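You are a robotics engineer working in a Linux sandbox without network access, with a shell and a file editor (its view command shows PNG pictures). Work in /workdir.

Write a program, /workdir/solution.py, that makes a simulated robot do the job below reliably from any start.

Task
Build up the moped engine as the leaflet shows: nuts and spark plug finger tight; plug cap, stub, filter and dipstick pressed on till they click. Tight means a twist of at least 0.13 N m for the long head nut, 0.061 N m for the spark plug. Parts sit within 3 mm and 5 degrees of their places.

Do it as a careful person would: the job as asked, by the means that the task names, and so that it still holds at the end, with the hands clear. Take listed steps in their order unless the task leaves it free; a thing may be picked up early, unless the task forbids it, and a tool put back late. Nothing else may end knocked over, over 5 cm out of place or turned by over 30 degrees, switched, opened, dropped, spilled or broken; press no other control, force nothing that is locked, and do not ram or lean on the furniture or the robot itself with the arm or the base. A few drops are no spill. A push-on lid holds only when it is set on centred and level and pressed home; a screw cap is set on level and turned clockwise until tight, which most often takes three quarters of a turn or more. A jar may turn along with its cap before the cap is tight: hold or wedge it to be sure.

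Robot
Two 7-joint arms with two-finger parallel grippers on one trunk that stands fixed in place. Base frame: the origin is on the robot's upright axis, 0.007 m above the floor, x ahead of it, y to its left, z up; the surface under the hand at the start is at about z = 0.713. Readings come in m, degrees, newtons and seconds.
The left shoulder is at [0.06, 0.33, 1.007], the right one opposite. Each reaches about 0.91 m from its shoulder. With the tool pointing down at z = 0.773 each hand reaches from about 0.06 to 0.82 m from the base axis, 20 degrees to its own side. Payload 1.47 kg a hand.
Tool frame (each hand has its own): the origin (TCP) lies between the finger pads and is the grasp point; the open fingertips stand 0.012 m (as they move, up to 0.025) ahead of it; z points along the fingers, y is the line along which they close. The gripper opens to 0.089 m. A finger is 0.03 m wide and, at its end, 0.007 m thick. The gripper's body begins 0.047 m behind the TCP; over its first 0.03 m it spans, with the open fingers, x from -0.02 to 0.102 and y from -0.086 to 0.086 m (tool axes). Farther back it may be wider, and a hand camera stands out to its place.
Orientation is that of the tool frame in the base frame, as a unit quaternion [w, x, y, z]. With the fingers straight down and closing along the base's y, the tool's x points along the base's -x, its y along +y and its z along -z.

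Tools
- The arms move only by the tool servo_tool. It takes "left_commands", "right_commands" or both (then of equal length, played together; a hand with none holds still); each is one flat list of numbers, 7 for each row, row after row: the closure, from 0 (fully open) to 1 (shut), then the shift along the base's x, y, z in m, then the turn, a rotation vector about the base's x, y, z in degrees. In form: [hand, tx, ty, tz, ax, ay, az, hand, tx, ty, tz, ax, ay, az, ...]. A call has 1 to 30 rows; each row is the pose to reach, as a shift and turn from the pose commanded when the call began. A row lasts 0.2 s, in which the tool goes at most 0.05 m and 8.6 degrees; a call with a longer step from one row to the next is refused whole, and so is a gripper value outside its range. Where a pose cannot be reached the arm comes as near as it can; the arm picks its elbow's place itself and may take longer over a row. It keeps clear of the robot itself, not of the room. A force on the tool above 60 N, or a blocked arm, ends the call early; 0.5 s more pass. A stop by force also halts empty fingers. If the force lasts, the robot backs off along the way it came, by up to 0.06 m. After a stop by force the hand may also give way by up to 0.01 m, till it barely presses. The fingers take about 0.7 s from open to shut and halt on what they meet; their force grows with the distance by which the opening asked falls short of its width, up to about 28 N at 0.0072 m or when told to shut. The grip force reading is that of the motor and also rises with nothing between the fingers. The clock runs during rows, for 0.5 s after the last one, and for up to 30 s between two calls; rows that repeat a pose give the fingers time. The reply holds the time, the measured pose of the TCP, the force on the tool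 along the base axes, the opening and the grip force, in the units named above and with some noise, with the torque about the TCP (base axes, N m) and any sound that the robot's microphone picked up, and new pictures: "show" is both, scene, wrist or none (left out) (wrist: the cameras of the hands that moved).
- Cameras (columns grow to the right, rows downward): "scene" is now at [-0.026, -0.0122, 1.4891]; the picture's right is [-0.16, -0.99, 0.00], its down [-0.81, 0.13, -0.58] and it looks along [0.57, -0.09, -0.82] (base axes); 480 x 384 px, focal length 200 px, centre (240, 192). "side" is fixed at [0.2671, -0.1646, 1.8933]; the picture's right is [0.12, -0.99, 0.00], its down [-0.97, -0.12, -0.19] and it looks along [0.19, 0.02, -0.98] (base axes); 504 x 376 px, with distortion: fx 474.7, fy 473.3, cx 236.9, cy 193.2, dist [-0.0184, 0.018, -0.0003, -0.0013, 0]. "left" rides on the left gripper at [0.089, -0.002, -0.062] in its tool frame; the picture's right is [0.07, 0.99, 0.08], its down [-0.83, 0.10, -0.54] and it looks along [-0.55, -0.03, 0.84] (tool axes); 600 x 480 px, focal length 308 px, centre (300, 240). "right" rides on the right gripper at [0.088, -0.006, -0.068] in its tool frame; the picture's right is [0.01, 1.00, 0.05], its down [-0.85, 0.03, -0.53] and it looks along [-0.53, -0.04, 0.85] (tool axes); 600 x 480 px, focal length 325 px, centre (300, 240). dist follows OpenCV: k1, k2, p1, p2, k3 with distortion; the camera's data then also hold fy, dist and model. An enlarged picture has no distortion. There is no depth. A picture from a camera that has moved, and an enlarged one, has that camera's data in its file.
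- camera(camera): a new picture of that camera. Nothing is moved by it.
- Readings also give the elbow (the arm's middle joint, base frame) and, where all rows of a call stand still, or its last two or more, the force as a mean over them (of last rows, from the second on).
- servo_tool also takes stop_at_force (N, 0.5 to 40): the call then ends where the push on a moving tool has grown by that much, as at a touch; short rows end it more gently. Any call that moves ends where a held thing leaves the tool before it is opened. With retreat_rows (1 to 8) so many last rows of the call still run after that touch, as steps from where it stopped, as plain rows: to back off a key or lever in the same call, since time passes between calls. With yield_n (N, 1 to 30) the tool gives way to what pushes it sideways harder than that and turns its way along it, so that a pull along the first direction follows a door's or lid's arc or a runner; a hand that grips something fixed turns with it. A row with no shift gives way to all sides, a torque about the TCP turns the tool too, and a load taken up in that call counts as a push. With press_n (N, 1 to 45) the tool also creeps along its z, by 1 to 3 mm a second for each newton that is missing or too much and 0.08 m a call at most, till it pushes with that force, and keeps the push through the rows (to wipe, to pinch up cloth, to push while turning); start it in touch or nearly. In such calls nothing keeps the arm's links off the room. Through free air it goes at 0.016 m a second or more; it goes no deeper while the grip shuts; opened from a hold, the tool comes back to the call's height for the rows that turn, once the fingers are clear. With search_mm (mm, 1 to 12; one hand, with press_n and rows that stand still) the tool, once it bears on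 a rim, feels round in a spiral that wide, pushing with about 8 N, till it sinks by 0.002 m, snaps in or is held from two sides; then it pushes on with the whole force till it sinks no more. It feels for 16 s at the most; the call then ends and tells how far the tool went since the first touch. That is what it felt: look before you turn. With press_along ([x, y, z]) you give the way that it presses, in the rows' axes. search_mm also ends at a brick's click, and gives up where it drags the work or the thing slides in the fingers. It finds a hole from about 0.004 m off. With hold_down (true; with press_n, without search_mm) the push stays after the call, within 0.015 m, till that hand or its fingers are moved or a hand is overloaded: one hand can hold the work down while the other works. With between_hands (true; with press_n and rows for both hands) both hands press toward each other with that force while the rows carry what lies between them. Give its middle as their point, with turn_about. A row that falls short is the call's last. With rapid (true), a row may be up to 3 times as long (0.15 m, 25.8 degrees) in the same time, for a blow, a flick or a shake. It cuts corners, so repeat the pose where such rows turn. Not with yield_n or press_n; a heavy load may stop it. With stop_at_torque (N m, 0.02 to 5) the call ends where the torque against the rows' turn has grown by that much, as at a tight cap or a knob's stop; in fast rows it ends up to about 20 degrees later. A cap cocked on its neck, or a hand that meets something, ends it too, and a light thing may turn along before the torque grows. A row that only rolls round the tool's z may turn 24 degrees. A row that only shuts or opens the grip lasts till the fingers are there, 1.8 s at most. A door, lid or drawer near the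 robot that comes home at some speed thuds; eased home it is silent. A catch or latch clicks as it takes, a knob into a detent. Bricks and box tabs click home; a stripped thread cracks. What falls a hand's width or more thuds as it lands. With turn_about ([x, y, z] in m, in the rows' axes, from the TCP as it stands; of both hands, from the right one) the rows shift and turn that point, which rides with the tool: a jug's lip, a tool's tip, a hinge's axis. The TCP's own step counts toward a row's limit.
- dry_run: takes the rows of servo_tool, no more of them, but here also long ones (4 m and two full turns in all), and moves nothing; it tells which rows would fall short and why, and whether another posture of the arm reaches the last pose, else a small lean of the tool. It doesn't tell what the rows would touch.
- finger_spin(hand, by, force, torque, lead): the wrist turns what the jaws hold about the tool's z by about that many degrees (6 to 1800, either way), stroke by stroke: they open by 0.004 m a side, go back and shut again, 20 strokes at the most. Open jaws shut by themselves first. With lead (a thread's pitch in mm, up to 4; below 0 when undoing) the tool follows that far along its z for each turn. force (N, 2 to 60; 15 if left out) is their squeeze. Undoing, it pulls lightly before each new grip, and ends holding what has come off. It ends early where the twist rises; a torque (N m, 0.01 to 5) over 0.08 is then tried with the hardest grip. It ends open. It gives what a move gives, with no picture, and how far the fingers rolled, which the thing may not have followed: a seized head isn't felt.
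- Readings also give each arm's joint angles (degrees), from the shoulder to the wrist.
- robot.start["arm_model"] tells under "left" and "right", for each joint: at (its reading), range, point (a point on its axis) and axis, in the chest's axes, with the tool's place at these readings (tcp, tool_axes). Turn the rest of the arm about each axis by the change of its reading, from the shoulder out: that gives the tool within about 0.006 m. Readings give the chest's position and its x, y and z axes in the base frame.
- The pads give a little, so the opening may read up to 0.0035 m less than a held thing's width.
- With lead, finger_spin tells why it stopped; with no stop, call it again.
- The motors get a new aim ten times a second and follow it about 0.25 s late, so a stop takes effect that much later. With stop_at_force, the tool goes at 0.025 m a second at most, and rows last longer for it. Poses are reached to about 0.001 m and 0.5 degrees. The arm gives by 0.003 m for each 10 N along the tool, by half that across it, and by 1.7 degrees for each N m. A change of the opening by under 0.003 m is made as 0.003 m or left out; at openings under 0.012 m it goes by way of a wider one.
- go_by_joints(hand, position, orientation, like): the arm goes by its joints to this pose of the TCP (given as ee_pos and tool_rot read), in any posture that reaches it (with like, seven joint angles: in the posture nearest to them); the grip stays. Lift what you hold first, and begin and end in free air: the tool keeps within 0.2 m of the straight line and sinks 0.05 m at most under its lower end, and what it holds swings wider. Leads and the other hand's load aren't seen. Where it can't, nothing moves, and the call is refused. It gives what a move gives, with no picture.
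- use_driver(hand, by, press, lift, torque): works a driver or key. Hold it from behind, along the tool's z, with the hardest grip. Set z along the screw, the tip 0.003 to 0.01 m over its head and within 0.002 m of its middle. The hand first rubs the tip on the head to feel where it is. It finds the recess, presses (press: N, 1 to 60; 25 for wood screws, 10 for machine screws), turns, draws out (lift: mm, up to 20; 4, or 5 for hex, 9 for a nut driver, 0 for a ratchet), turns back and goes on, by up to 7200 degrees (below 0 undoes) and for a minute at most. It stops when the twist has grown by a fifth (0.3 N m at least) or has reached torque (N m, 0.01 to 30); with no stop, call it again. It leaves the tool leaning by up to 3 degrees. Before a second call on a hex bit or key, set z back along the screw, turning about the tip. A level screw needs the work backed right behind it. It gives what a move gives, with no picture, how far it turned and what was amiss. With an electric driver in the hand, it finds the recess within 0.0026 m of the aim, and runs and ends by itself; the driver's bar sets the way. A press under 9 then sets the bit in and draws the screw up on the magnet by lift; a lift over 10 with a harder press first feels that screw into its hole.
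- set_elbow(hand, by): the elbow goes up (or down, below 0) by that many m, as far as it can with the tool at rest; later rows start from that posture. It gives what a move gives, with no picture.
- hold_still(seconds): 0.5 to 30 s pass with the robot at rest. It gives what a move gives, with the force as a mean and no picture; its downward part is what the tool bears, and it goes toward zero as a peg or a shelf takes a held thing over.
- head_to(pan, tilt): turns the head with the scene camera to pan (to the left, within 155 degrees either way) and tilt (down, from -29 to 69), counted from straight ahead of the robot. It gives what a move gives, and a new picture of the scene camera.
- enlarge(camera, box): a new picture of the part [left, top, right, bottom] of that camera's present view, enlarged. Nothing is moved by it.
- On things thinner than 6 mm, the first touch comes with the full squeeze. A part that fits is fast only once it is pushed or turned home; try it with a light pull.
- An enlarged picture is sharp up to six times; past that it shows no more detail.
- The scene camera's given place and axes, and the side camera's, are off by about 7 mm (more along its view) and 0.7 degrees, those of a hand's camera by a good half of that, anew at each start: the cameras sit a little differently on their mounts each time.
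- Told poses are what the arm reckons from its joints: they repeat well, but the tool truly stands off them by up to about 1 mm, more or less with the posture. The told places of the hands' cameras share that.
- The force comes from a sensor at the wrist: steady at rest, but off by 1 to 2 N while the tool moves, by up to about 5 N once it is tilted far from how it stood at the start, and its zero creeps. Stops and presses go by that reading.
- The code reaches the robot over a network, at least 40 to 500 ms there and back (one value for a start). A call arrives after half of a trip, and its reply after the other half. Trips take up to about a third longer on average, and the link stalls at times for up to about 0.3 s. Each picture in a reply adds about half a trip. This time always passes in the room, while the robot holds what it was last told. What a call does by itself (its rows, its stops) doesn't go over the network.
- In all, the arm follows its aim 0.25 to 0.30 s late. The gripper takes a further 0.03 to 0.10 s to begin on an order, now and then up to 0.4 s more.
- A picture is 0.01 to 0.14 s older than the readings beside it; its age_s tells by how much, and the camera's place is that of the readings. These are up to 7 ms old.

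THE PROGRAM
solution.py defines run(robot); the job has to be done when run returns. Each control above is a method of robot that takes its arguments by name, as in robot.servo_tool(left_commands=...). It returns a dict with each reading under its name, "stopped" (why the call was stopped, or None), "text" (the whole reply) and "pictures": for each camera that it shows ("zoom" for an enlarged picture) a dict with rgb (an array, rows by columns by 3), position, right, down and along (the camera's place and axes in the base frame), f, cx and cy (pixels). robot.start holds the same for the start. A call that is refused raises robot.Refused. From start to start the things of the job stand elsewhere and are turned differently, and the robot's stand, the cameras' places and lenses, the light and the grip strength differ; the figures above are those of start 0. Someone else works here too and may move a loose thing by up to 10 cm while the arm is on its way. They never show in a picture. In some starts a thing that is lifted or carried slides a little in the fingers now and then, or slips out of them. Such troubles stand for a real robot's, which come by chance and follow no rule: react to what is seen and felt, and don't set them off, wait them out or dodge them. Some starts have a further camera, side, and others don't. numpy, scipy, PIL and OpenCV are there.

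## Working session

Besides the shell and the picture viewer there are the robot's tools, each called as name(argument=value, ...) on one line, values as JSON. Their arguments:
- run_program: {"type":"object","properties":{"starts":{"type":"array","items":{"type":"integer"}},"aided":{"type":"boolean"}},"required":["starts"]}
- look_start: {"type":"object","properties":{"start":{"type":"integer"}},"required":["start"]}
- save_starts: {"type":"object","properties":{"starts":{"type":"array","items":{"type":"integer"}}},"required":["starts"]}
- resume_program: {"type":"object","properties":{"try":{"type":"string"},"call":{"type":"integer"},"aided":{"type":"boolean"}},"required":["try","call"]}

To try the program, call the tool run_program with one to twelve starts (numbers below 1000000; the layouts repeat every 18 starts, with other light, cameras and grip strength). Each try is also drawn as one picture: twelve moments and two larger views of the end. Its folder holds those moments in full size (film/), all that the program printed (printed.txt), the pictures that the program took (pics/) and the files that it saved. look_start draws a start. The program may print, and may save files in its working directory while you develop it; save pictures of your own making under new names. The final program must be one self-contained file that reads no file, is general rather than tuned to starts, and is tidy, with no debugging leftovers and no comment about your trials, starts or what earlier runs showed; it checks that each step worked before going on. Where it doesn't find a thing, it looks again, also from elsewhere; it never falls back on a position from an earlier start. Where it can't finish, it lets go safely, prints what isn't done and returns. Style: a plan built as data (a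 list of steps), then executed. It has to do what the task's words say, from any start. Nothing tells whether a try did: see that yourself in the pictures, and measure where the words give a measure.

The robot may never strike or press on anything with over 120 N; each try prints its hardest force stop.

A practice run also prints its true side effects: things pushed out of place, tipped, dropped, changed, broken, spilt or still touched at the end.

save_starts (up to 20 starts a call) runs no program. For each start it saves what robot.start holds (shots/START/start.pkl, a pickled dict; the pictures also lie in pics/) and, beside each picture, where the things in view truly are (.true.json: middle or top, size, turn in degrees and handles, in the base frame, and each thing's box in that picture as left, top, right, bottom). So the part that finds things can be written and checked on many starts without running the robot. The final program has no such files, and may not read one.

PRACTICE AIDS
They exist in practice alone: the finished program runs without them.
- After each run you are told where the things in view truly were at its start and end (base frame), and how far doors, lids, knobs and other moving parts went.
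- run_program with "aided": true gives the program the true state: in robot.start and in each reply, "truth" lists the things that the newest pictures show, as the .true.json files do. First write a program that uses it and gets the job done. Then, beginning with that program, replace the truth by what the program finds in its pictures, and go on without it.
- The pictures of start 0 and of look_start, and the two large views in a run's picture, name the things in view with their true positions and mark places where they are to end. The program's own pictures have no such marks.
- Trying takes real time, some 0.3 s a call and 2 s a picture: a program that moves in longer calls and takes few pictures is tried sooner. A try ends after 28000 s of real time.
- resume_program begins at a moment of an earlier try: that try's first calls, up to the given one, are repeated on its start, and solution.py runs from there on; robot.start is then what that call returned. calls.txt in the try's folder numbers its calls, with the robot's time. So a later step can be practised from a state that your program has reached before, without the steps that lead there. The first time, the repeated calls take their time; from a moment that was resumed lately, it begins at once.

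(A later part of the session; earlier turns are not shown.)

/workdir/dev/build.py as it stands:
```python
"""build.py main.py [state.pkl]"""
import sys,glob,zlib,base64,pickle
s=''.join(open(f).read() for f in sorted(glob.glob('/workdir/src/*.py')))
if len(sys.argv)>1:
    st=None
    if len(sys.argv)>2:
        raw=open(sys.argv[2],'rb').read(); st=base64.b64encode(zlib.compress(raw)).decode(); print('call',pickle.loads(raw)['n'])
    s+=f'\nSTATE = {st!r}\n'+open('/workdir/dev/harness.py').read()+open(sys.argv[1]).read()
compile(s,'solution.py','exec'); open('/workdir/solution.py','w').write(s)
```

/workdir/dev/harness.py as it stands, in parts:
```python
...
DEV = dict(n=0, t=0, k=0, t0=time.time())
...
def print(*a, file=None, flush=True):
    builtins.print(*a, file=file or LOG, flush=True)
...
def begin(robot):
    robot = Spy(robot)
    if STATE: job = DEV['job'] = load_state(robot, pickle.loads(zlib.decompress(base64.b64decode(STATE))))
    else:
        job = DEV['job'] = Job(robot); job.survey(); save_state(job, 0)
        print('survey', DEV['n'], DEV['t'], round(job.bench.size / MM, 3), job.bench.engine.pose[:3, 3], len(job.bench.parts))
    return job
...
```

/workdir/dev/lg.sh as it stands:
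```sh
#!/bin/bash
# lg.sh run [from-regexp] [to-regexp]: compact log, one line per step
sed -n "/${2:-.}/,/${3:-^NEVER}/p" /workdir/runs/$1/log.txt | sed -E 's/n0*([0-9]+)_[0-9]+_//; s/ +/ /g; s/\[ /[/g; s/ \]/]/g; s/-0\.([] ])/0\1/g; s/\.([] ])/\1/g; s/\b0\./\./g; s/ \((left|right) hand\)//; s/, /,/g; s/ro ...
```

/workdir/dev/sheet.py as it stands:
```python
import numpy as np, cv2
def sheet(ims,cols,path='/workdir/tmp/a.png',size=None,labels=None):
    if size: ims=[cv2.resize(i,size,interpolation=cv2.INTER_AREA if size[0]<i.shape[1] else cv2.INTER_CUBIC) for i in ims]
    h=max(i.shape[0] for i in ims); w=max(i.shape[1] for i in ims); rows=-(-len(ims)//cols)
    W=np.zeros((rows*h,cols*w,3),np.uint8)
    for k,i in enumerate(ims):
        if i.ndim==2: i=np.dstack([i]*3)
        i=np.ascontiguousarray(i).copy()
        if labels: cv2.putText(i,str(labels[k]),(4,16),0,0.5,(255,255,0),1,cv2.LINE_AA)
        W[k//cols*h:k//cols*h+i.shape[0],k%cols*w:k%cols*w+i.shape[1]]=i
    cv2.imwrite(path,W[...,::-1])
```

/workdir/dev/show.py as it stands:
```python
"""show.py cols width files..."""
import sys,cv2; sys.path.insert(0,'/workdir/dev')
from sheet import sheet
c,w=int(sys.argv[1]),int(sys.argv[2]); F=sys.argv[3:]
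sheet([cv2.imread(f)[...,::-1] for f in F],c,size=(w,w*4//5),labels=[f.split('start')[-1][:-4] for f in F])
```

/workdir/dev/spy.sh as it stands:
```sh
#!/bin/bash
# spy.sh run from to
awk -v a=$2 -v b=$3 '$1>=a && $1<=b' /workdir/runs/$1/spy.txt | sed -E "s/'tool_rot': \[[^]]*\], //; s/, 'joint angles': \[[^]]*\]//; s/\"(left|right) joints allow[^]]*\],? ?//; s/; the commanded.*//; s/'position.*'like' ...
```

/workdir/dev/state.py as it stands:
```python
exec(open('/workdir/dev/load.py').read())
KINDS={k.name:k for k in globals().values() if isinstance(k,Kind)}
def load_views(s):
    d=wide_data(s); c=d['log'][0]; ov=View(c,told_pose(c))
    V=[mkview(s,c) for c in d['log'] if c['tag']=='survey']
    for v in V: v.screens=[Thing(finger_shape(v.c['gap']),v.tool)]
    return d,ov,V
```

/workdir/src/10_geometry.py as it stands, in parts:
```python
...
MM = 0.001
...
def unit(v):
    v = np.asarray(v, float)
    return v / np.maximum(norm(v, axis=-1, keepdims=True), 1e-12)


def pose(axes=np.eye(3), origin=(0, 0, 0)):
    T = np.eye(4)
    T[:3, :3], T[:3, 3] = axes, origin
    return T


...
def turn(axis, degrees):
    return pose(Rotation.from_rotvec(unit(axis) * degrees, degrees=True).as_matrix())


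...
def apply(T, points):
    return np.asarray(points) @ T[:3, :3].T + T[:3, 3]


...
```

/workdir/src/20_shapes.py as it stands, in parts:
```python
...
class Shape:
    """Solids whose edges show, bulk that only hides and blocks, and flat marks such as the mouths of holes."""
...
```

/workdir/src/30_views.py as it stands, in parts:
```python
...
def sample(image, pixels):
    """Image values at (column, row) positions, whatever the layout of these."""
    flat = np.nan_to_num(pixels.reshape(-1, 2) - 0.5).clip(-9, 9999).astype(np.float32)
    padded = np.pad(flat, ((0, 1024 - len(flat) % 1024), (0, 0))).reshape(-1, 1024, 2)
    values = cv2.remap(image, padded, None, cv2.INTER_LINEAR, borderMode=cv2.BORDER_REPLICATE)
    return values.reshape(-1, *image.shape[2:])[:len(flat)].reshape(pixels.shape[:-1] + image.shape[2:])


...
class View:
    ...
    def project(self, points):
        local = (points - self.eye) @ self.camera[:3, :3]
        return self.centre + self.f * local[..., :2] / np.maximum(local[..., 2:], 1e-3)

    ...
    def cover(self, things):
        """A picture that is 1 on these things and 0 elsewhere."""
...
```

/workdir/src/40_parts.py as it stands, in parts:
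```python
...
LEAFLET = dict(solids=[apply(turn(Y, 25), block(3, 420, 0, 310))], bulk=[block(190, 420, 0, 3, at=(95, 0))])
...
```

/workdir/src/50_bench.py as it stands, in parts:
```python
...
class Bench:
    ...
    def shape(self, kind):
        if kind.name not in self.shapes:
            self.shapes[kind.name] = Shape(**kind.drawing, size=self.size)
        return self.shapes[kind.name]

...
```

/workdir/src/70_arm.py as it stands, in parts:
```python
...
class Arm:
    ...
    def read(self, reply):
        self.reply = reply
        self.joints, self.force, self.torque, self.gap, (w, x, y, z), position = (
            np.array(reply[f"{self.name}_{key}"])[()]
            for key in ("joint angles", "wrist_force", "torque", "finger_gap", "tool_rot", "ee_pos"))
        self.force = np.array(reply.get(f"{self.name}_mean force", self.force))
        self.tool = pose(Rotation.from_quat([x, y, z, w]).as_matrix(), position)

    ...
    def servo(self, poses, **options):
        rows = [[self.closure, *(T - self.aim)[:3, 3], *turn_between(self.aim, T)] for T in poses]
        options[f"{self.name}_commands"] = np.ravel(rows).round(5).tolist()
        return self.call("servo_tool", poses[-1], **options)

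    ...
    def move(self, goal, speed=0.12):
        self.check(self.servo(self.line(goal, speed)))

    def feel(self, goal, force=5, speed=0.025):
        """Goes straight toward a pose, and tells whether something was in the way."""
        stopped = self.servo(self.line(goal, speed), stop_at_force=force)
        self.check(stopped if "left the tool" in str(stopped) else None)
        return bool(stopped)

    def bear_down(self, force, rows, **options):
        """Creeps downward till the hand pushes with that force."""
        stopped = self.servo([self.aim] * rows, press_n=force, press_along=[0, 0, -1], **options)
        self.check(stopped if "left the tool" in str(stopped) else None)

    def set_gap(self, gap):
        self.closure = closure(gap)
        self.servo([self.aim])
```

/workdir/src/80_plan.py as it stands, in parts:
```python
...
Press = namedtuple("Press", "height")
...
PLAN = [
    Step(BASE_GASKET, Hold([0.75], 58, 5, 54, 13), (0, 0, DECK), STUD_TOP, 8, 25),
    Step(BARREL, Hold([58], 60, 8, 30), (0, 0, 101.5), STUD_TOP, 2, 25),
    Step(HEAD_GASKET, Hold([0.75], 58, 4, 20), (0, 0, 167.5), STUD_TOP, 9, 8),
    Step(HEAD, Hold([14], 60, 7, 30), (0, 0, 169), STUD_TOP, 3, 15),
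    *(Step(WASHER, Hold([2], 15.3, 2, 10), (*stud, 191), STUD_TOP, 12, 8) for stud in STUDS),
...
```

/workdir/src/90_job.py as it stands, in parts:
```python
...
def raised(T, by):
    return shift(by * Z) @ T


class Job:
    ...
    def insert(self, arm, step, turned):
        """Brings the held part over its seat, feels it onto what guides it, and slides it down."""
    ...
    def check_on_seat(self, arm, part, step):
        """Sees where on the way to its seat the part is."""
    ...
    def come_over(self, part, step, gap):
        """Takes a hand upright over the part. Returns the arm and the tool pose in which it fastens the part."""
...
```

View /workdir/tmp/a.png

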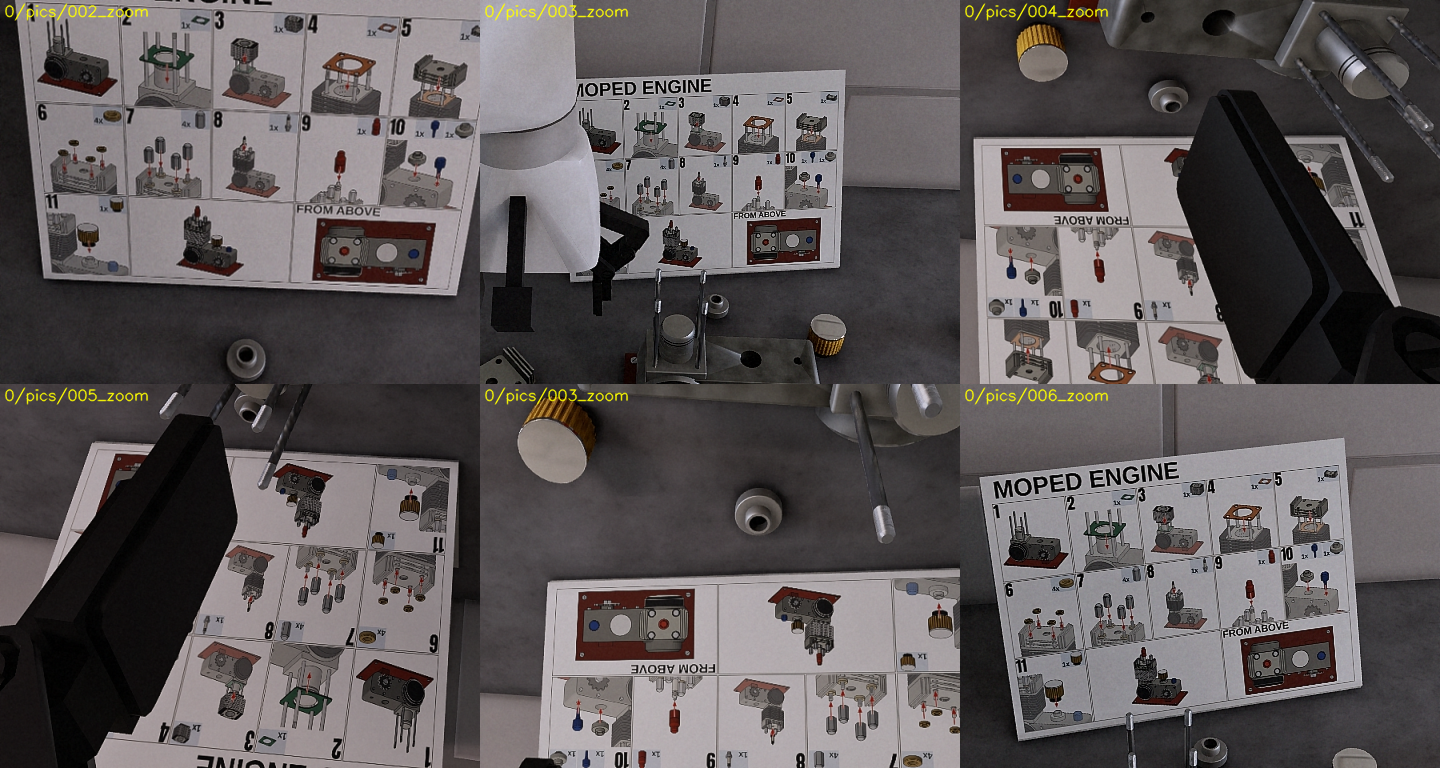

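```bash
cd /workdir && cat dev/load.py; cat dev/t_plan.py; cat dev/fake.py; ls data | tr '\n' ' '; dev/lg.sh 021_start18 'STEP 13'
```

```text
import glob,sys,pickle,time,os
os.environ['OPENBLAS_NUM_THREADS']=os.environ['OMP_NUM_THREADS']='1'
sys.path.insert(0,'/workdir/dev')
from sheet import sheet
for f in sorted(glob.glob('/workdir/src/*.py')): exec(compile(open(f).read(),f,'exec'))
np.set_printoptions(suppress=True,linewidth=170,precision=4)
def survey_data(s): return pickle.load(open(f'/workdir/data/survey_{s}.pkl','rb'))
CAL=pickle.load(open('/workdir/data/cal.pkl','rb')) if os.path.exists('/workdir/data/cal.pkl') else {}
def mkview(s,c):
    v=View(c,told_pose(c)@CAL[s,c['cam']]['fix']); v.tool=told_pose(c)@inv(CAL[s,c['cam']]['mount']); v.c=c; return v
def draw(view,items,n=500,screens=(),up=1,gain=1):
    im=np.clip(view.rgb*float(gain),0,255).astype('u1')
    if up>1: im=cv2.resize(im,None,fx=up,fy=up,interpolation=cv2.INTER_CUBIC)
    for k,(shape,T) in enumerate(items):
        for u,v in outline(shape,T,view,n,screens)[1]*up: im[int(v),int(u)]=[(0,255,0),(255,255,0),(0,255,255),(255,0,255)][k%4]
    return im
def plane_view(view,origin,ax,ay,half,res=0.1,gridmm=5):
    """picture resampled on a plane, mm grid"""
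    a=np.arange(-half[0],half[0],res); b=np.arange(half[1],-half[1],-res)
    P=np.asarray(origin)+MM*(a[None,:,None]*ax+b[:,None,None]*ay); im=sample(view.rgb,view.project(P)).copy()
    for t in np.arange(-300,300,gridmm):
        i=int(round((t+half[0])/res)); j=int(round((half[1]-t)/res)); col=(255,255,0) if t==0 else (0,255,255) if t%(2*gridmm)==0 else (0,160,0)
        if 0<=i<im.shape[1]: im[::5,i]=col
        if 0<=j<im.shape[0]: im[j,::5]=col
    return im
def geo4():
    L=pickle.load(open('/workdir/tmp/geo4.pkl','rb')); fix=calibrate([View(c,told_pose(c)) for c in L[:10]])[0]
    return [View(c,told_pose(c)@fix) for c in L]
def tri(*obs):
    A=0;b=0
    for v,uv in obs:
        d=v.rays(np.array([uv],float))[0]; M=np.eye(3)-np.outer(d,d); A=A+M; b=b+M@v.eye
    P=np.linalg.solve(A,b); return P
def onz(v,uv,z):
    d=v.rays(np.array([uv],float))[0]; return v.eye+d*(z-v.eye[2])/d[2]
def wide_data(s): return pickle.load(open(f'/workdir/data/wide_{s}.pkl','rb'))
TRUE={'base gasket':'base gasket','copper head gasket':'copper head gasket','cylinder barrel':'finned cylinder barrel','cylinder head':'cylinder head','washer':'thick washer','head nut':'long head nut','spark plug':'spark plug','plug cap':'spark plug cap','dipstick':'oil dipstick','intake stub':'intake stub','air filter':'air filter'}
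exec(open('/workdir/dev/fake.py').read())
for s in map(int,sys.argv[1:]):
    job=fake_job(s); t0=time.time(); out=f'{s}'
    for a in job.arms: a.park(); out+=f' park{a.swings}'
    for step in PLAN:
        part=next(p for p in job.bench.all_of(step.kind) if p not in job.bench.mounted)
        cost,arm,grasp,seat=job.choose(part,step)
        out+=f" {step.kind.name.split()[-1][:3]}:"+('--' if np.isinf(cost) else f"{arm.name[0]}{cost:.1f}".replace('0.','.'))
        part.pose=job.seat(step); job.bench.mounted.append(part)
    print(out,round(time.time()-t0),flush=True)
exec(open('/workdir/dev/state.py').read())
class Fake:
    class Refused(Exception): pass
    def __init__(s,start): s.start=start
def fake_job(s):
    d=wide_data(s); job=Job(Fake(d['start'])); b0=pickle.load(open(f'/workdir/data/bench_{s}.pkl','rb')); b=job.bench
    for k in('table','walls','leaflet','size'): setattr(b,k,getattr(b0,k))
    b.engine=Thing(Shape(**ENGINE,size=b.size),b0.engine.pose)
    b.parts=[Thing(b.shape(KINDS[n]),T,KINDS[n]) for n,T in pickle.load(open(f'/workdir/data/parts_{s}.pkl','rb'))]
    for a in job.arms:
        def swing(goal,a=a):
            a.joints=goal; a.tool=a.chain.forward(goal[None])[0][0]; a.swings+=1
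        a.swing=swing; a.swings=0
    return job
bench_18.pkl bench_19.pkl bench_20.pkl bench_21.pkl bench_22.pkl bench_23.pkl bench_24.pkl bench_25.pkl bench_26.pkl bench_27.pkl bench_28.pkl bench_29.pkl bench_30.pkl bench_31.pkl bench_32.pkl bench_33.pkl bench_34.pkl bench_35.pkl cal.pkl engine.pkl fingers.pkl parts_18.pkl parts_19.pkl parts_20.pkl parts_21.pkl parts_22.pkl parts_23.pkl parts_24.pkl parts_25.pkl parts_26.pkl parts_27.pkl parts_28.pkl parts_29.pkl parts_30.pkl parts_31.pkl parts_32.pkl parts_33.pkl parts_34.pkl parts_35.pkl survey_18.pkl survey_19.pkl survey_20.pkl survey_21.pkl survey_22.pkl survey_23.pkl survey_24.pkl survey_25.pkl survey_26.pkl survey_27.pkl survey_28.pkl survey_29.pkl survey_30.pkl survey_31.pkl survey_32.pkl survey_33.pkl survey_34.pkl survey_35.pkl wide_18.pkl wide_19.pkl wide_20.pkl wide_21.pkl wide_22.pkl wide_23.pkl wide_24.pkl wide_25.pkl wide_26.pkl wide_27.pkl wide_28.pkl wide_29.pkl wide_30.pkl wide_31.pkl wide_32.pkl wide_33.pkl wide_34.pkl wide_35.pkl zoom_air_filter.pkl zoom_base_gasket.pkl zoom_copper_head_gasket.pkl zoom_cylinder_head.pkl zoom_dipstick_block.pkl zoom_drilled_wooden_block.pkl zoom_finned_cylinder_barrel.pkl zoom_gasket_rest.pkl zoom_intake_stub.pkl zoom_long_head_nut.pkl zoom_oil_dipstick.pkl zoom_spark_plug.pkl zoom_spark_plug_cap.pkl zoom_thick_washer.pkl 
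STEP 13 plug cap call 405 t 1168.5 real 1247;locate .97 [-.2 .3 .3];plan .87 right 30;hover .96;gripped 20.4 [.3 .2 .1];grip .88 [.1 .2 -.3] [.3 -.2 -.2];engine .30 [0 -.5 -.5];[423] F;low -3.5 felt [.3 .2 13.9];[424] F;pushed [.3 .2 13.8];engine .53 [.4 -.6 -.7];after .88 [0 0 14.9] .3;[433] F;pressed 10 [.2 .5 .5] [-1.51 -1.46 9.07];pressed 20 [.1 .3 .3] [-3.36 -2.46 18.19];pressed 30 [1.2 1.3 -1] [-4.74 -3.13 27.51];pressed 45 [1.8 1.5 -1] [-9.58 -6.15 43.14];engine .63 [.6 -.7 .1];after .81 [.2 .1 13.3] .7;
STEP 14 intake stub call 439 t 1224.5 real 1332;locate .82 [-.3 .9 .2];plan .31 right 10;hover .79;gripped 35.7 [.1 .4 -.1];grip .57 [-.4 -.1 -.1] [.1 -.3 0];engine .15 [.2 .1 0];[458] F;low -1.5 felt [.1 .6 5.4];[459] F;pushed [.5 .4 5.8];engine .28 [.1 -.3 .4];after .74 [-.2 .1 1.7] .5;[467] F | heard: snap;pressed 10 [.4 .2 -1.3] [-3.59 -1.41 9.16];pressed 20 [.3 .2 -1.3] [-7.84 -3.48 18.86];pressed 30 [.3 .2 -1.4] [-13.04 -5.68 29.06];pressed 45 [.3 .2 -1.4] [-20.45 -8.99 43.51];[472] the held thing left the tool;TROUBLE the right arm stopped: stopped in the held thing left the tool; the commanded pose is now the measured one;locate .76 [.1 .3 -1.4];plan .12 right 10;hover .74;gripped 35.4 [-.2 .2 .2];[484] heard: pop;grip .56 [-.3 -.1 .1] [.1 -.3 -.1];engine .13 [.2 -.3 0];[490] F;low -2.0 felt [-.4 .1 4.4];engine .30 [-.1 -.5 .3];after .75 [-.3 .1 1.3] .4;[498] F;[499] heard: snap;pressed 10 [0 .2 -1.1] [-3.46 -2.11 8.85];pressed 20 [0 .2 -1.2] [-9.28 -4.39 19.06];pressed 30 [0 .2 -1.2] [-14.51 -6.45 29.27];pressed 45 [0 .2 -1.2] [-21.94 -9.41 43.86];[503] the held thing left the tool;TROUBLE the right arm stopped: stopped in the held thing left the tool; the commanded pose is now the measured one;locate .75 [.5 .4 -1.2];plan .13 right 10;hover .73;gripped 35.4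 [-.3 -.2 .2];[514] heard: pop;grip .58 [-.8 -.3 -.2] [.1 -.4 0];engine .15 [.4 -.2 0];[520] F;low -1.5 felt [.1 .7 4.3];engine .31 [0 -.4 .2];after .77 [-.2 .1 1] .2;[528] F;[529] the held thing left the tool | heard: snap;TROUBLE the right arm stopped: stopped in the held thing left the tool; the commanded pose is now the measured one;TROUBLE gave up ['steps','do'];
```

```bash
cd /workdir && cat > dev/t_leaf.py <<'E'
exec(open('/workdir/dev/state.py').read())
ims=[]
for s in range(18,36):
    d,ov,V=load_views(s); b=pickle.load(open(f'/workdir/data/bench_{s}.pkl','rb')); L=b.leaflet
    sz=L.shape.radius/Shape(**LEAFLET).radius
    T=L.pose@turn(Y,25)
    yy,zz=np.meshgrid(np.linspace(210,-210,400),np.linspace(280,0,266))
    P=apply(T,np.stack([-1.5+0*yy,yy,zz],-1)*sz)
    out=sample(ov.rgb,ov.project(P)).copy(); bestw=np.zeros(P.shape[:2])
    for v in V:
        px=v.project(P); ok=((px>2)&(px<v.size-2)).all(-1)&(sample(v.cover(v.screens),px)==0)&((P-v.eye)@v.camera[:3,2]>0.02)
        w=ok*abs(unit(P-v.eye)@T[:3,0])/norm(P-v.eye,axis=-1)**2
        m=w>bestw; out[m]=sample(v.rgb,px)[m]; bestw[m]=w[m]
    ims.append(np.clip(out*(230/np.percentile(out,85)),0,255).astype('u1'))
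sheet(ims,5,size=(320,213),labels=[str(s) for s in range(18,36)])
E
python dev/t_leaf.py; dev/spy.sh 021_start18 432 438
```

```text
432 1210.3 right: ([0.9549 0.0001 -0.0 -0.0296 0.1269 -0.0732 0.0644] 2) -> ee_pos: [0.5393 -0.0618 1.0307] F: [0.5 -0.4 -1.0] torque: [0.03 0.08 -0.01] gap: 0.0047 gf: 0.0 
433 1212.4 stop_at_force: 4 right: ([0.9549 0.0001 0.0002 -0.0299 -0.0397 0.0229 0.0403] 13) -> ee_pos: [0.5397 -0.0613 1.0215] F: [0.5 -0.4 -0.5] torque: [0.02 0.12 -0.01] gap: 0.0047 gf: 0.1 stopped: "stopped in row 7 (right hand): force
434 1215.2 press_n: 10 press_along: [0 0 -1] right: ([0.9549 0.0 0.0 0.0 0.0 0.0 0.0] 8) -> ee_pos: [0.5397 -0.0609 1.0214] F: [-2.5 -2.1 10.6] mean force: [-1.51 -1.46 9.07] torque: [-0.05 0.19 -0.02] gap: 0.0032 gf: 0.0 
435 1217.5 press_n: 20 press_along: [0 0 -1] right: ([0.9549 0.0 0.0 0.0 0.0 0.0 0.0] 8) -> ee_pos: [0.5396 -0.0611 1.0212] F: [-3.6 -2.6 20.1] mean force: [-3.36 -2.46 18.19] torque: [-0.08 0.31 -0.01] gap: 0.0032 gf: 0.8 
436 1219.8 press_n: 30 press_along: [0 0 -1] right: ([0.9549 0.0 0.0 0.0 0.0 0.0 0.0] 8) -> ee_pos: [0.5407 -0.0601 1.0199] F: [-6.4 -4.5 29.7] mean force: [-4.74 -3.13 27.51] torque: [-0.13 0.29 -0.01] gap: 0.004 gf: 1.9 
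437 1222.6 press_n: 45 press_along: [0 0 -1] right: ([0.9549 0.0 0.0 0.0 0.0 0.0 0.0] 8) -> ee_pos: [0.5413 -0.0599 1.0199] F: [-10.5 -7.1 45.0] mean force: [-9.58 -6.15 43.14] torque: [-0.16 0.49 0.0] gap: 0.0051 gf: 2.9 
438 1224.5 right: ([0.9549 0.0004 0.0001 0.04 0.084 -0.1292 0.0598] 3) -> ee_pos: [0.5398 -0.0615 1.0248] F: [0.7 -0.3 -1.2] torque: [0.0 0.1 -0.02] gap: 0.0032 gf: 0.0 
```

View /workdir/tmp/a.png

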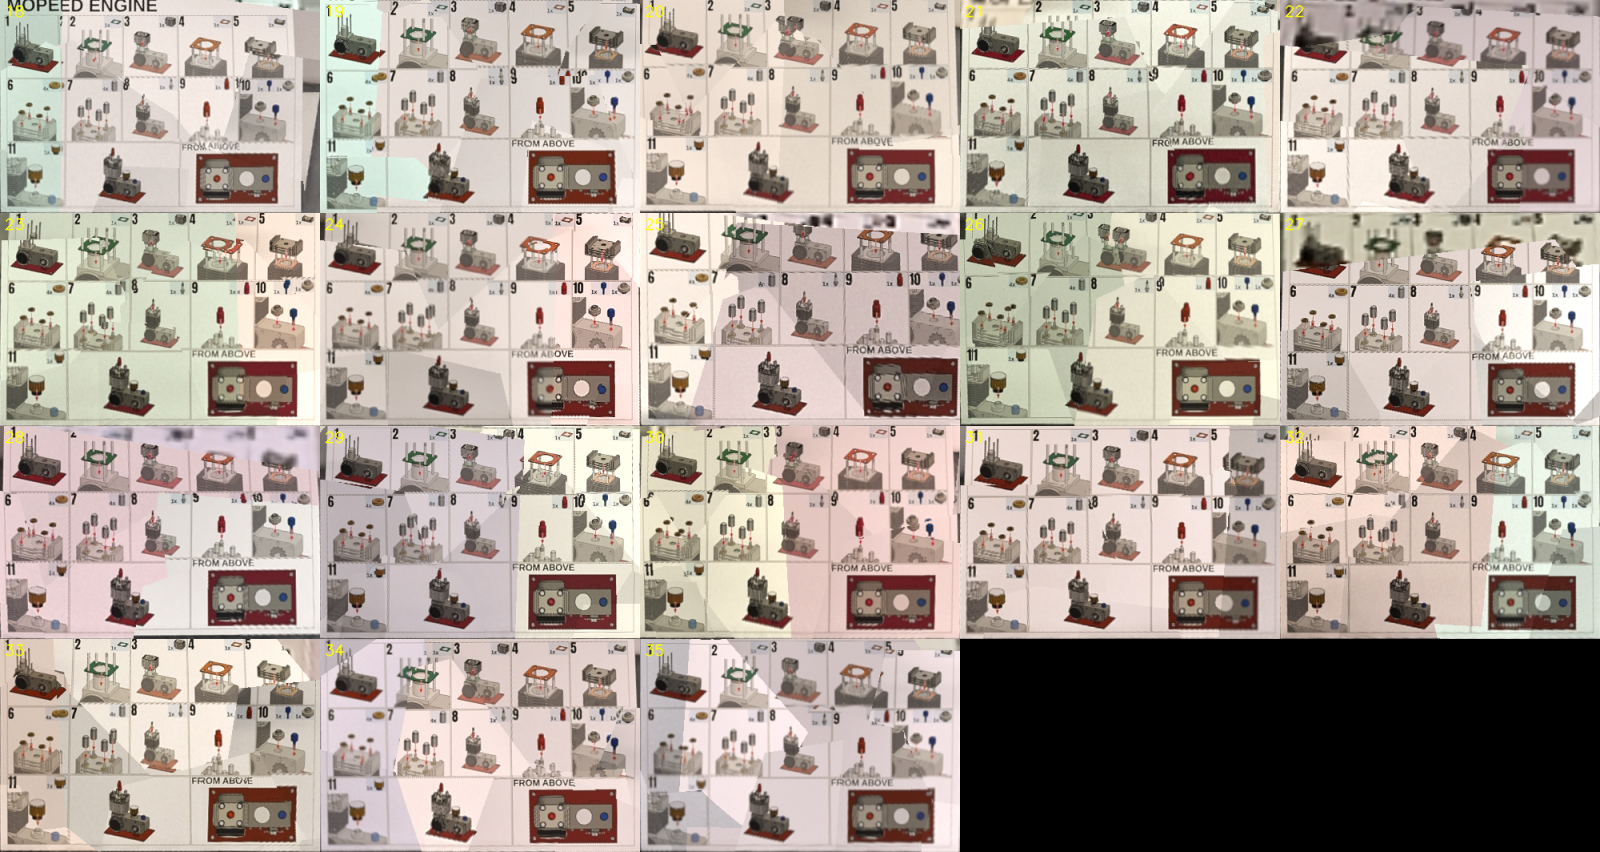

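```bash
cd /workdir && python - <<'E'
import cv2,sys,glob
sys.path.insert(0,'dev')
from sheet import sheet
a=cv2.imread('runs/003_start0/pics/003_zoom.png'); print(a.shape)
h,w=a.shape[:2]; a=a[int(h*.45):,:][::-1,::-1]
F=sorted(glob.glob('runs/021_start18/n04*engine.jpg')); print(F)
b=cv2.imread('runs/021_start18/film.png'); print(b.shape)
print(sorted(glob.glob('runs/021_start18/film/*')))
import numpy as np
a=cv2.resize(np.clip(a*1.6,0,255).astype('u1'),(1200,528),interpolation=cv2.INTER_CUBIC)
b=b[int(b.shape[0]*.6):]; b=cv2.resize(b,(1200,b.shape[0]*1200//b.shape[1]))
cv2.imwrite('tmp/a.png',np.vstack([a,b]))
E
```

```text
(480, 600, 3)
['runs/021_start18/n0405_102_engine.jpg', 'runs/021_start18/n0420_107_engine.jpg', 'runs/021_start18/n0431_109_engine.jpg', 'runs/021_start18/n0439_111_engine.jpg', 'runs/021_start18/n0455_116_engine.jpg', 'runs/021_start18/n0465_118_engine.jpg', 'runs/021_start18/n0487_123_engine.jpg', 'runs/021_start18/n0496_125_engine.jpg']
(1000, 1280, 3)
['runs/021_start18/film/00_0s.png', 'runs/021_start18/film/01_33s.png', 'runs/021_start18/film/02_57s.png', 'runs/021_start18/film/03_120s.png', 'runs/021_start18/film/04_154s.png', 'runs/021_start18/film/05_216s.png', 'runs/021_start18/film/06_268s.png', 'runs/021_start18/film/07_371s.png', 'runs/021_start18/film/08_643s.png', 'runs/021_start18/film/09_987s.png', 'runs/021_start18/film/10_1167s.png', 'runs/021_start18/film/11_1352s.png']
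```

View /workdir/tmp/a.png

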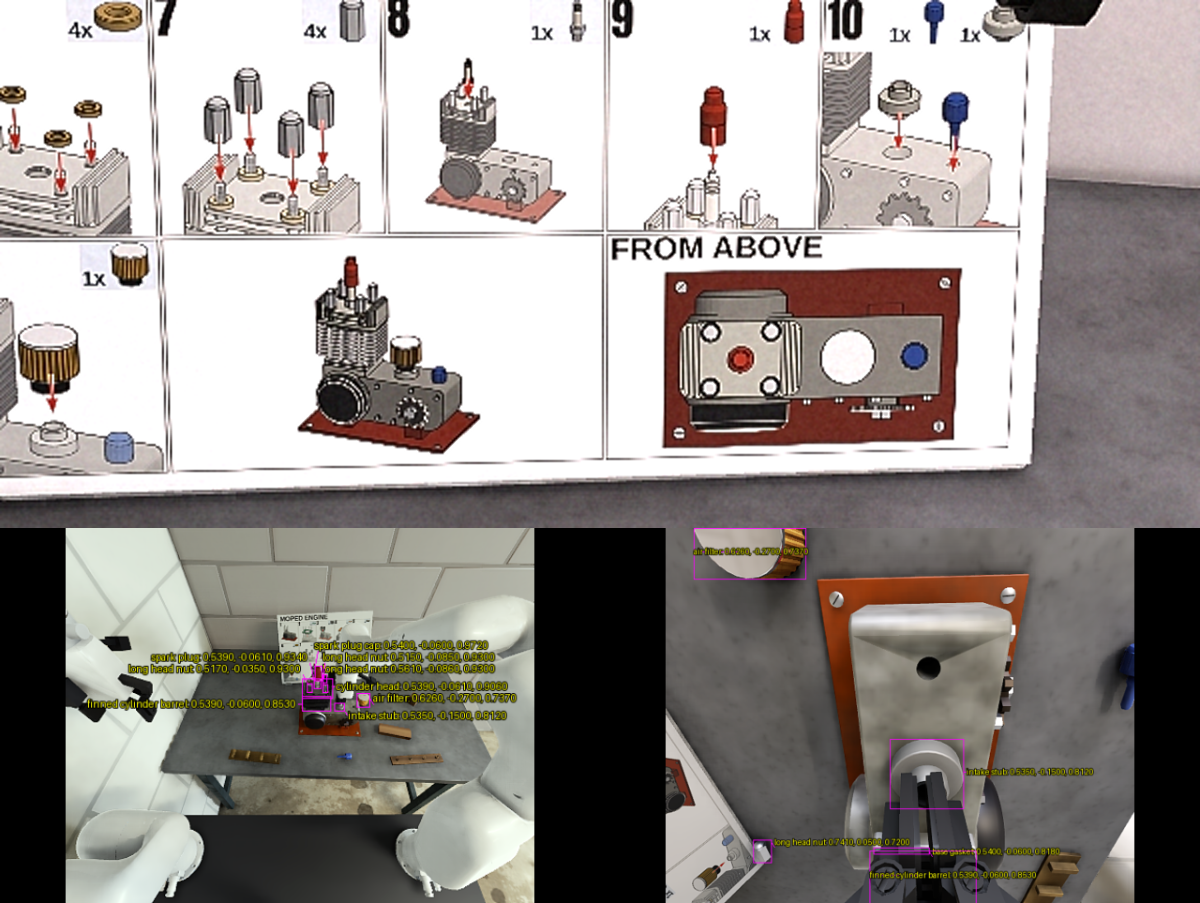

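```bash
cd /workdir && cat > dev/m_x.py <<'E'
def run(robot):
    job = begin(robot); b = job.bench; step = PLAN[13]; part = b.mounted[-1]
    def tr(): return [(t['name'], t.get('middle')) for t in DEV['truth'] if 'plug' in t['name']]
    arm, tool = job.come_over(part, step._replace(fasten=Press(18)), 32 * MM)
    print(tr())
    arm.move(raised(tool, 0.03)); arm.feel(tool); arm.set_gap(0)
    def rep(tag): print(tag, ((arm.tool - tool)[:3, 3] / MM).round(1), arm.force, arm.gap)
    rep('gripped')
    T = arm.tool
    for dz in (2, 4, 6, 4, 2, 0, -2, -4, -6, -8, -10, -12, -14, -7, 0, 2, 4, 6, 8, 10, 12):
        arm.servo([raised(arm.aim, dz * MM - (arm.aim - T)[2, 3])] * 3); arm.aim = raised(T, dz * MM); rep(dz)
    arm.feel(raised(T, -0.003), 4); rep('back')
    arm.set_gap(32 * MM); arm.move(raised(tool, 0.05)); job.check_on_seat(arm, part, step); print(tr())
    arm, tool = job.come_over(part, step, 0)
    arm.move(raised(tool, 0.01)); arm.feel(raised(tool, -0.02), 4, 0.012); rep('touch')
    for force in (10, 20, 30, 45):
        arm.bear_down(force, 8); rep(force)
    arm.servo([raised(arm.aim, 0.04)] * 2); job.check_on_seat(arm, part, step); print(tr())
E
python dev/build.py dev/m_x.py runs/021_start18/state_14.pkl
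```

```text
call 439
```

resume_program(try="021_start18", call=439, aided=true)

```text
start 18: the program ran to its end; ended at 1283 s after 43 calls; force stops 0; side effects: the hand isn't clear of eng boot; picture: runs/022_start18/film.png
truly, at the start (base frame, m): base gasket middle [0.379, 0.221, 0.729], turned 72.0 degrees; finned cylinder barrel middle [0.395, -0.002, 0.747], turned 68.0 degrees; copper head gasket middle [0.362, 0.108, 0.729], turned -100.0 degrees; cylinder head middle [0.551, 0.169, 0.73], turned 130.0 degrees; thick washer middle [0.354, -0.354, 0.732], turned -71.0 degrees; thick washer middle [0.358, -0.401, 0.732], turned -102.0 degrees; thick washer middle [0.36, -0.449, 0.732], turned -68.0 degrees; thick washer middle [0.362, -0.497, 0.732], turned -72.0 degrees; long head nut middle [0.501, -0.26, 0.72], turned 113.0 degrees; long head nut middle [0.423, -0.149, 0.72], turned -57.0 degrees; long head nut middle [0.657, -0.553, 0.72], turned -27.0 degrees; long head nut middle [0.395, -0.22, 0.72], turned -37.0 degrees; spark plug middle [0.539, -0.504, 0.722], turned 178.0 degrees; spark plug cap middle [0.346, -0.248, 0.724], turned 56.0 degrees; intake stub middle [0.69, -0.128, 0.728], turned -50.0 degrees; air filter middle [0.626, -0.27, 0.737], turned 147.0 degrees
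truly, at the end (base frame, m): base gasket middle [0.54, -0.06, 0.818], turned 88.0 degrees; finned cylinder barrel middle [0.539, -0.06, 0.853], turned 88.0 degrees; copper head gasket middle [0.539, -0.061, 0.888], turned -92.0 degrees; cylinder head middle [0.539, -0.061, 0.906], turned 88.0 degrees; thick washer middle [0.517, -0.034, 0.914], turned -101.0 degrees; thick washer middle [0.561, -0.087, 0.914], turned -121.0 degrees; thick washer middle [0.562, -0.036, 0.914], turned -94.0 degrees; thick washer middle [0.515, -0.084, 0.914], turned -57.0 degrees; long head nut middle [0.517, -0.035, 0.93], turned -130.0 degrees; long head nut middle [0.561, -0.086, 0.93], turned -12.0 degrees; long head nut middle [0.515, -0.085, 0.93], turned -15.0 degrees; long head nut middle [0.737, -0.039, 0.727], turned 17.0 degrees; spark plug middle [0.539, -0.061, 0.934], turned -50.0 degrees; spark plug cap middle [0.539, -0.061, 0.973], turned -65.0 degrees; intake stub middle [0.69, -0.128, 0.728], turned -50.0 degrees; air filter middle [0.626, -0.27, 0.737], turned 147.0 degrees
```

```bash
cd /workdir && dev/lg.sh 022_start18
```

```text
engine .61 [.2 -.7 -.3];after .86 [0 0 13.8] .5;[('spark plug',None),('spark plug cap',None)];gripped [.1 0 -.1] [.14 -.22 -.94] .0213;2 [.1 0 -.1] [1.11 .54 -5.14] .0213;4 [.1 0 -.1] [1.23 .78 -10.62] .0213;6 [.1 0 0] [1.34 1.08 -15.95] .0213;4 [.1 0 -.1] [.57 .75 -13.12] .0213;2 [.1 0 -.1] [-.67 -.03 -9.02] .0213;0 [.1 0 -.1] [-.98 -.37 -1.1] .0213;-2 [.1 0 -.1] [-1.1 -.67 1.42] .0213;-4 [.1 0 -.1] [-2.12 -1.25 4.28] .0213;-6 [.1 0 -.1] [-3.12 -1.86 7.1] .0213;-8 [.1 0 -.1] [-4.09 -2.48 9.88] .0213;-10 [.1 0 -.1] [-5.1 -3.07 12.83] .0213;-12 [.1 0 -.1] [-6.07 -3.67 15.63] .0213;-14 [.1 0 -.1] [-6.85 -4.12 18.47] .0213;-7 [.1 0 -.1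] [-3.32 -2.02 8.96] .0213;0 [.1 0 -.1] [.26 .06 -.64] .0213;2 [.1 0 -.1] [1.24 .65 -4.99] .0213;4 [.1 0 0] [1.31 .89 -10.59] .0213;6 [.1 0 0] [1.47 1.18 -16.02] .0213;8 [.1 0 0] [2.54 1.96 -19] .0213;[466] heard: pop;10 [.4 .2 10.1] [.39 -.34 -2.88] .0213;12 [.1 0 12.1] [.48 -.2 -1.29] .0213;[468] F;back [.2 .1 1.2] [.7 -.5 -.6] .0213;engine .63 [.5 -.6 .2];after .88 [-.4 -.2 14.5] .6;[('spark plug',None),('spark plug cap',None)];engine .60 [.5 -.4 .1];after .88 [-.4 -.2 14.6] .4;[476] F;touch [.8 .1 0] [.4 -.3 -.6] .0;10 [.9 .3 -.2] [-.6 -1.1 8.78] .0;20 [1.5 .6 -.2] [-2.24 -1.7 18.32] .0;[479] heard: snap;30 [2 .8 -1.3] [-4.85 -3.8 27.95] .0;45 [2 .9 -1.4] [-10.41 -7.15 42.46] .0;engine .61 [.5 -.5 0];after .94 [0 0 13.8] .1;[('spark plug',None),('spark plug cap',None)];
```

```bash
cd /workdir && for s in 18 23 33; do dev/lg.sh 021_start$s 'survey' 'STEP 2'; done; dev/spy.sh 021_start18 55 61; ls runs/021_start18 | grep -E 'n00[56].*jpg'; python dev/show.py 3 520 runs/021_start{18,23,33}/n*005_in.jpg
```

```text
survey 42 69.0 1.042 [.539 -.0607 .713] 21;
STEP 0 base gasket call 42 t 69.0 real 125;locate .96 [-.2 .2 .3];plan .76 right 42;hover .93;gripped 58.0 [.2 .2 .8];grip .90 [.6 .1 .1] [-.4 -.5 -.6];engine .68 [-.1 .1 .2];[60] F;low 3.5 felt [.2 -.4 38.7];[61] F;pushed [1 -.1 35.9];engine .79 [.1 .3 .1];after .75 [.8 -.2 38.4] .7;
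STEP 1 cylinder barrel call 65 t 135.6 real 178;locate .95 [.2 .6 .9];plan .09 right 0;hover .93;gripped 59.8 [.1 -.4 .3];grip .83 [-.1 0 -.7] [-.1 0 .3];engine .79 [0 .2 -.2];[83] F;low -3.5 felt [-.4 .2 36.4];pushed [-.2 .8 .6];engine .44 [0 .1 .7];after .82 [0 .1 .1] .6;
STEP 2 copper head gasket call 88 t 171.0 real 217;
survey 40 67.0 .943 [.4893 .1669 .7172] 21;
STEP 0 base gasket call 40 t 67.0 real 115;locate .96 [-.3 -.2 -.2];plan .61 left 42;hover .94;gripped 58.1 [.3 .4 -.3];grip .90 [0 -1 .3] [.2 -.7 .1];engine .69 [.1 -.7 1.3];[57] F;low 3.5 felt [.2 -.3 36.3];pushed [1 -.6 9.4];engine .68 [.6 -.2 1.1];after .53 [.3 -.2 11.6] .2;
STEP 1 cylinder barrel call 62 t 130.6 real 167;locate .95 [.4 -.8 .5];plan .05 left 0;hover .92;gripped 60.3 [-.2 .7 .5];grip .83 [0 -.7 0] [-.1 .2 -.3];engine .77 [-.2 -.5 .9];[80] F;low -3.5 felt [-.6 .4 7.7];pushed [.8 -.1 -.4];engine .52 [-.1 -.5 .5];after .86 [.2 .1 .5] .9;
STEP 2 copper head gasket call 85 t 165.3 real 204;
survey 41 75.5 1.015 [.4983 -.033 .7129] 21;
STEP 0 base gasket call 41 t 75.5 real 115;locate .96 [.1 .8 1.1];plan .75 right 42;hover .94;gripped 57.9 [.3 .2 .6];grip .91 [-.2 .1 .1] [.2 -.6 .2];engine .63 [.3 .5 -.1];[58] F;low 3.0 felt [.8 -.4 39.3];pushed [1.4 1.1 9.6];engine .66 [.3 .4 -.3];after .29 [.1 .1 11.9] .0;
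STEP 1 cylinder barrel call 63 t 141.4 real 169;locate .96 [.1 .8 .7];plan .09 right 0;hover .94;gripped 60.2 [.3 0 .2];grip .84 [-.2 .4 1.1] [0 -.1 0];engine .63 [.1 .2 -.4];[81] F;low -3.5 felt [.4 0 12.6];pushed [.8 .8 2.4];engine .47 [.1 .6 .9];after .86 [.1 .1 1.7] .6;
STEP 2 copper head gasket call 86 t 180.7 real 209;
55 120.4 go_by_joints hand: right : [4.95 3.503 0.0 119.373 48.884 61.844 -108.817] -> ee_pos: [0.5351 -0.1509 0.9755] F: [-1.3 -1.0 0.4] torque: [0.05 -0.16 -0.13] gap: 0.0604 gf: 27.9 
56 120.4 enlarge camera: right box: [160.76 182.97 532.05 480.0] ->  1.62 times; it has an f cx and cy of its own: 
57 120.4 enlarge camera: right box: [205.62 96.52 445.29 288.26] ->  2.50 times; it has an f cx and cy of its own: 
58 122.5 right: ([1.0 0.0031 0.074 -0.0064 0.54 0.7182 -0.1224] 4) -> ee_pos: [0.5387 -0.0766 0.9689] F: [-1.1 -1.2 0.5] torque: [0.09 -0.15 -0.13] gap: 0.0604 gf: 28.0 
59 124.8 stop_at_force: 4 right: ([1.0 -0.0001 -0.0003 -0.0156 0.0071 0.0769 0.0185] 4) -> ee_pos: [0.5385 -0.078 0.9529] F: [-1.2 -0.9 0.4] torque: [0.05 -0.15 -0.12] gap: 0.0604 gf: 27.8 
60 129.9 stop_at_force: 4 right: ([1.0 -0.0 0.0003 -0.1113 -0.1372 0.0563 0.0802] 30) -> ee_pos: [0.5386 -0.0778 0.8785] F: [-0.1 -0.5 -2.3] torque: [-0.05 -0.14 -0.13] gap: 0.0604 gf: 27.9 stopped: "stopped in row 23 (right hand): force
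61 132.3 stop_at_force: 25 right: ([1.0 -0.0002 0.0004 -0.0366 -0.1697 -0.1942 0.157] 16) -> ee_pos: [0.5394 -0.0774 0.8757] F: [-2.4 -2.3 0.4] torque: [0.12 -0.08 -0.1] gap: 0.0604 gf: 27.6 stopped: "stopped in row 9 (right hand): force
n0056_003_grip.jpg
n0057_004_engine.jpg
n0062_005_in.jpg
n0065_006_engine.jpg
n0065_007_after.jpg
n0068_008_locate.jpg
```

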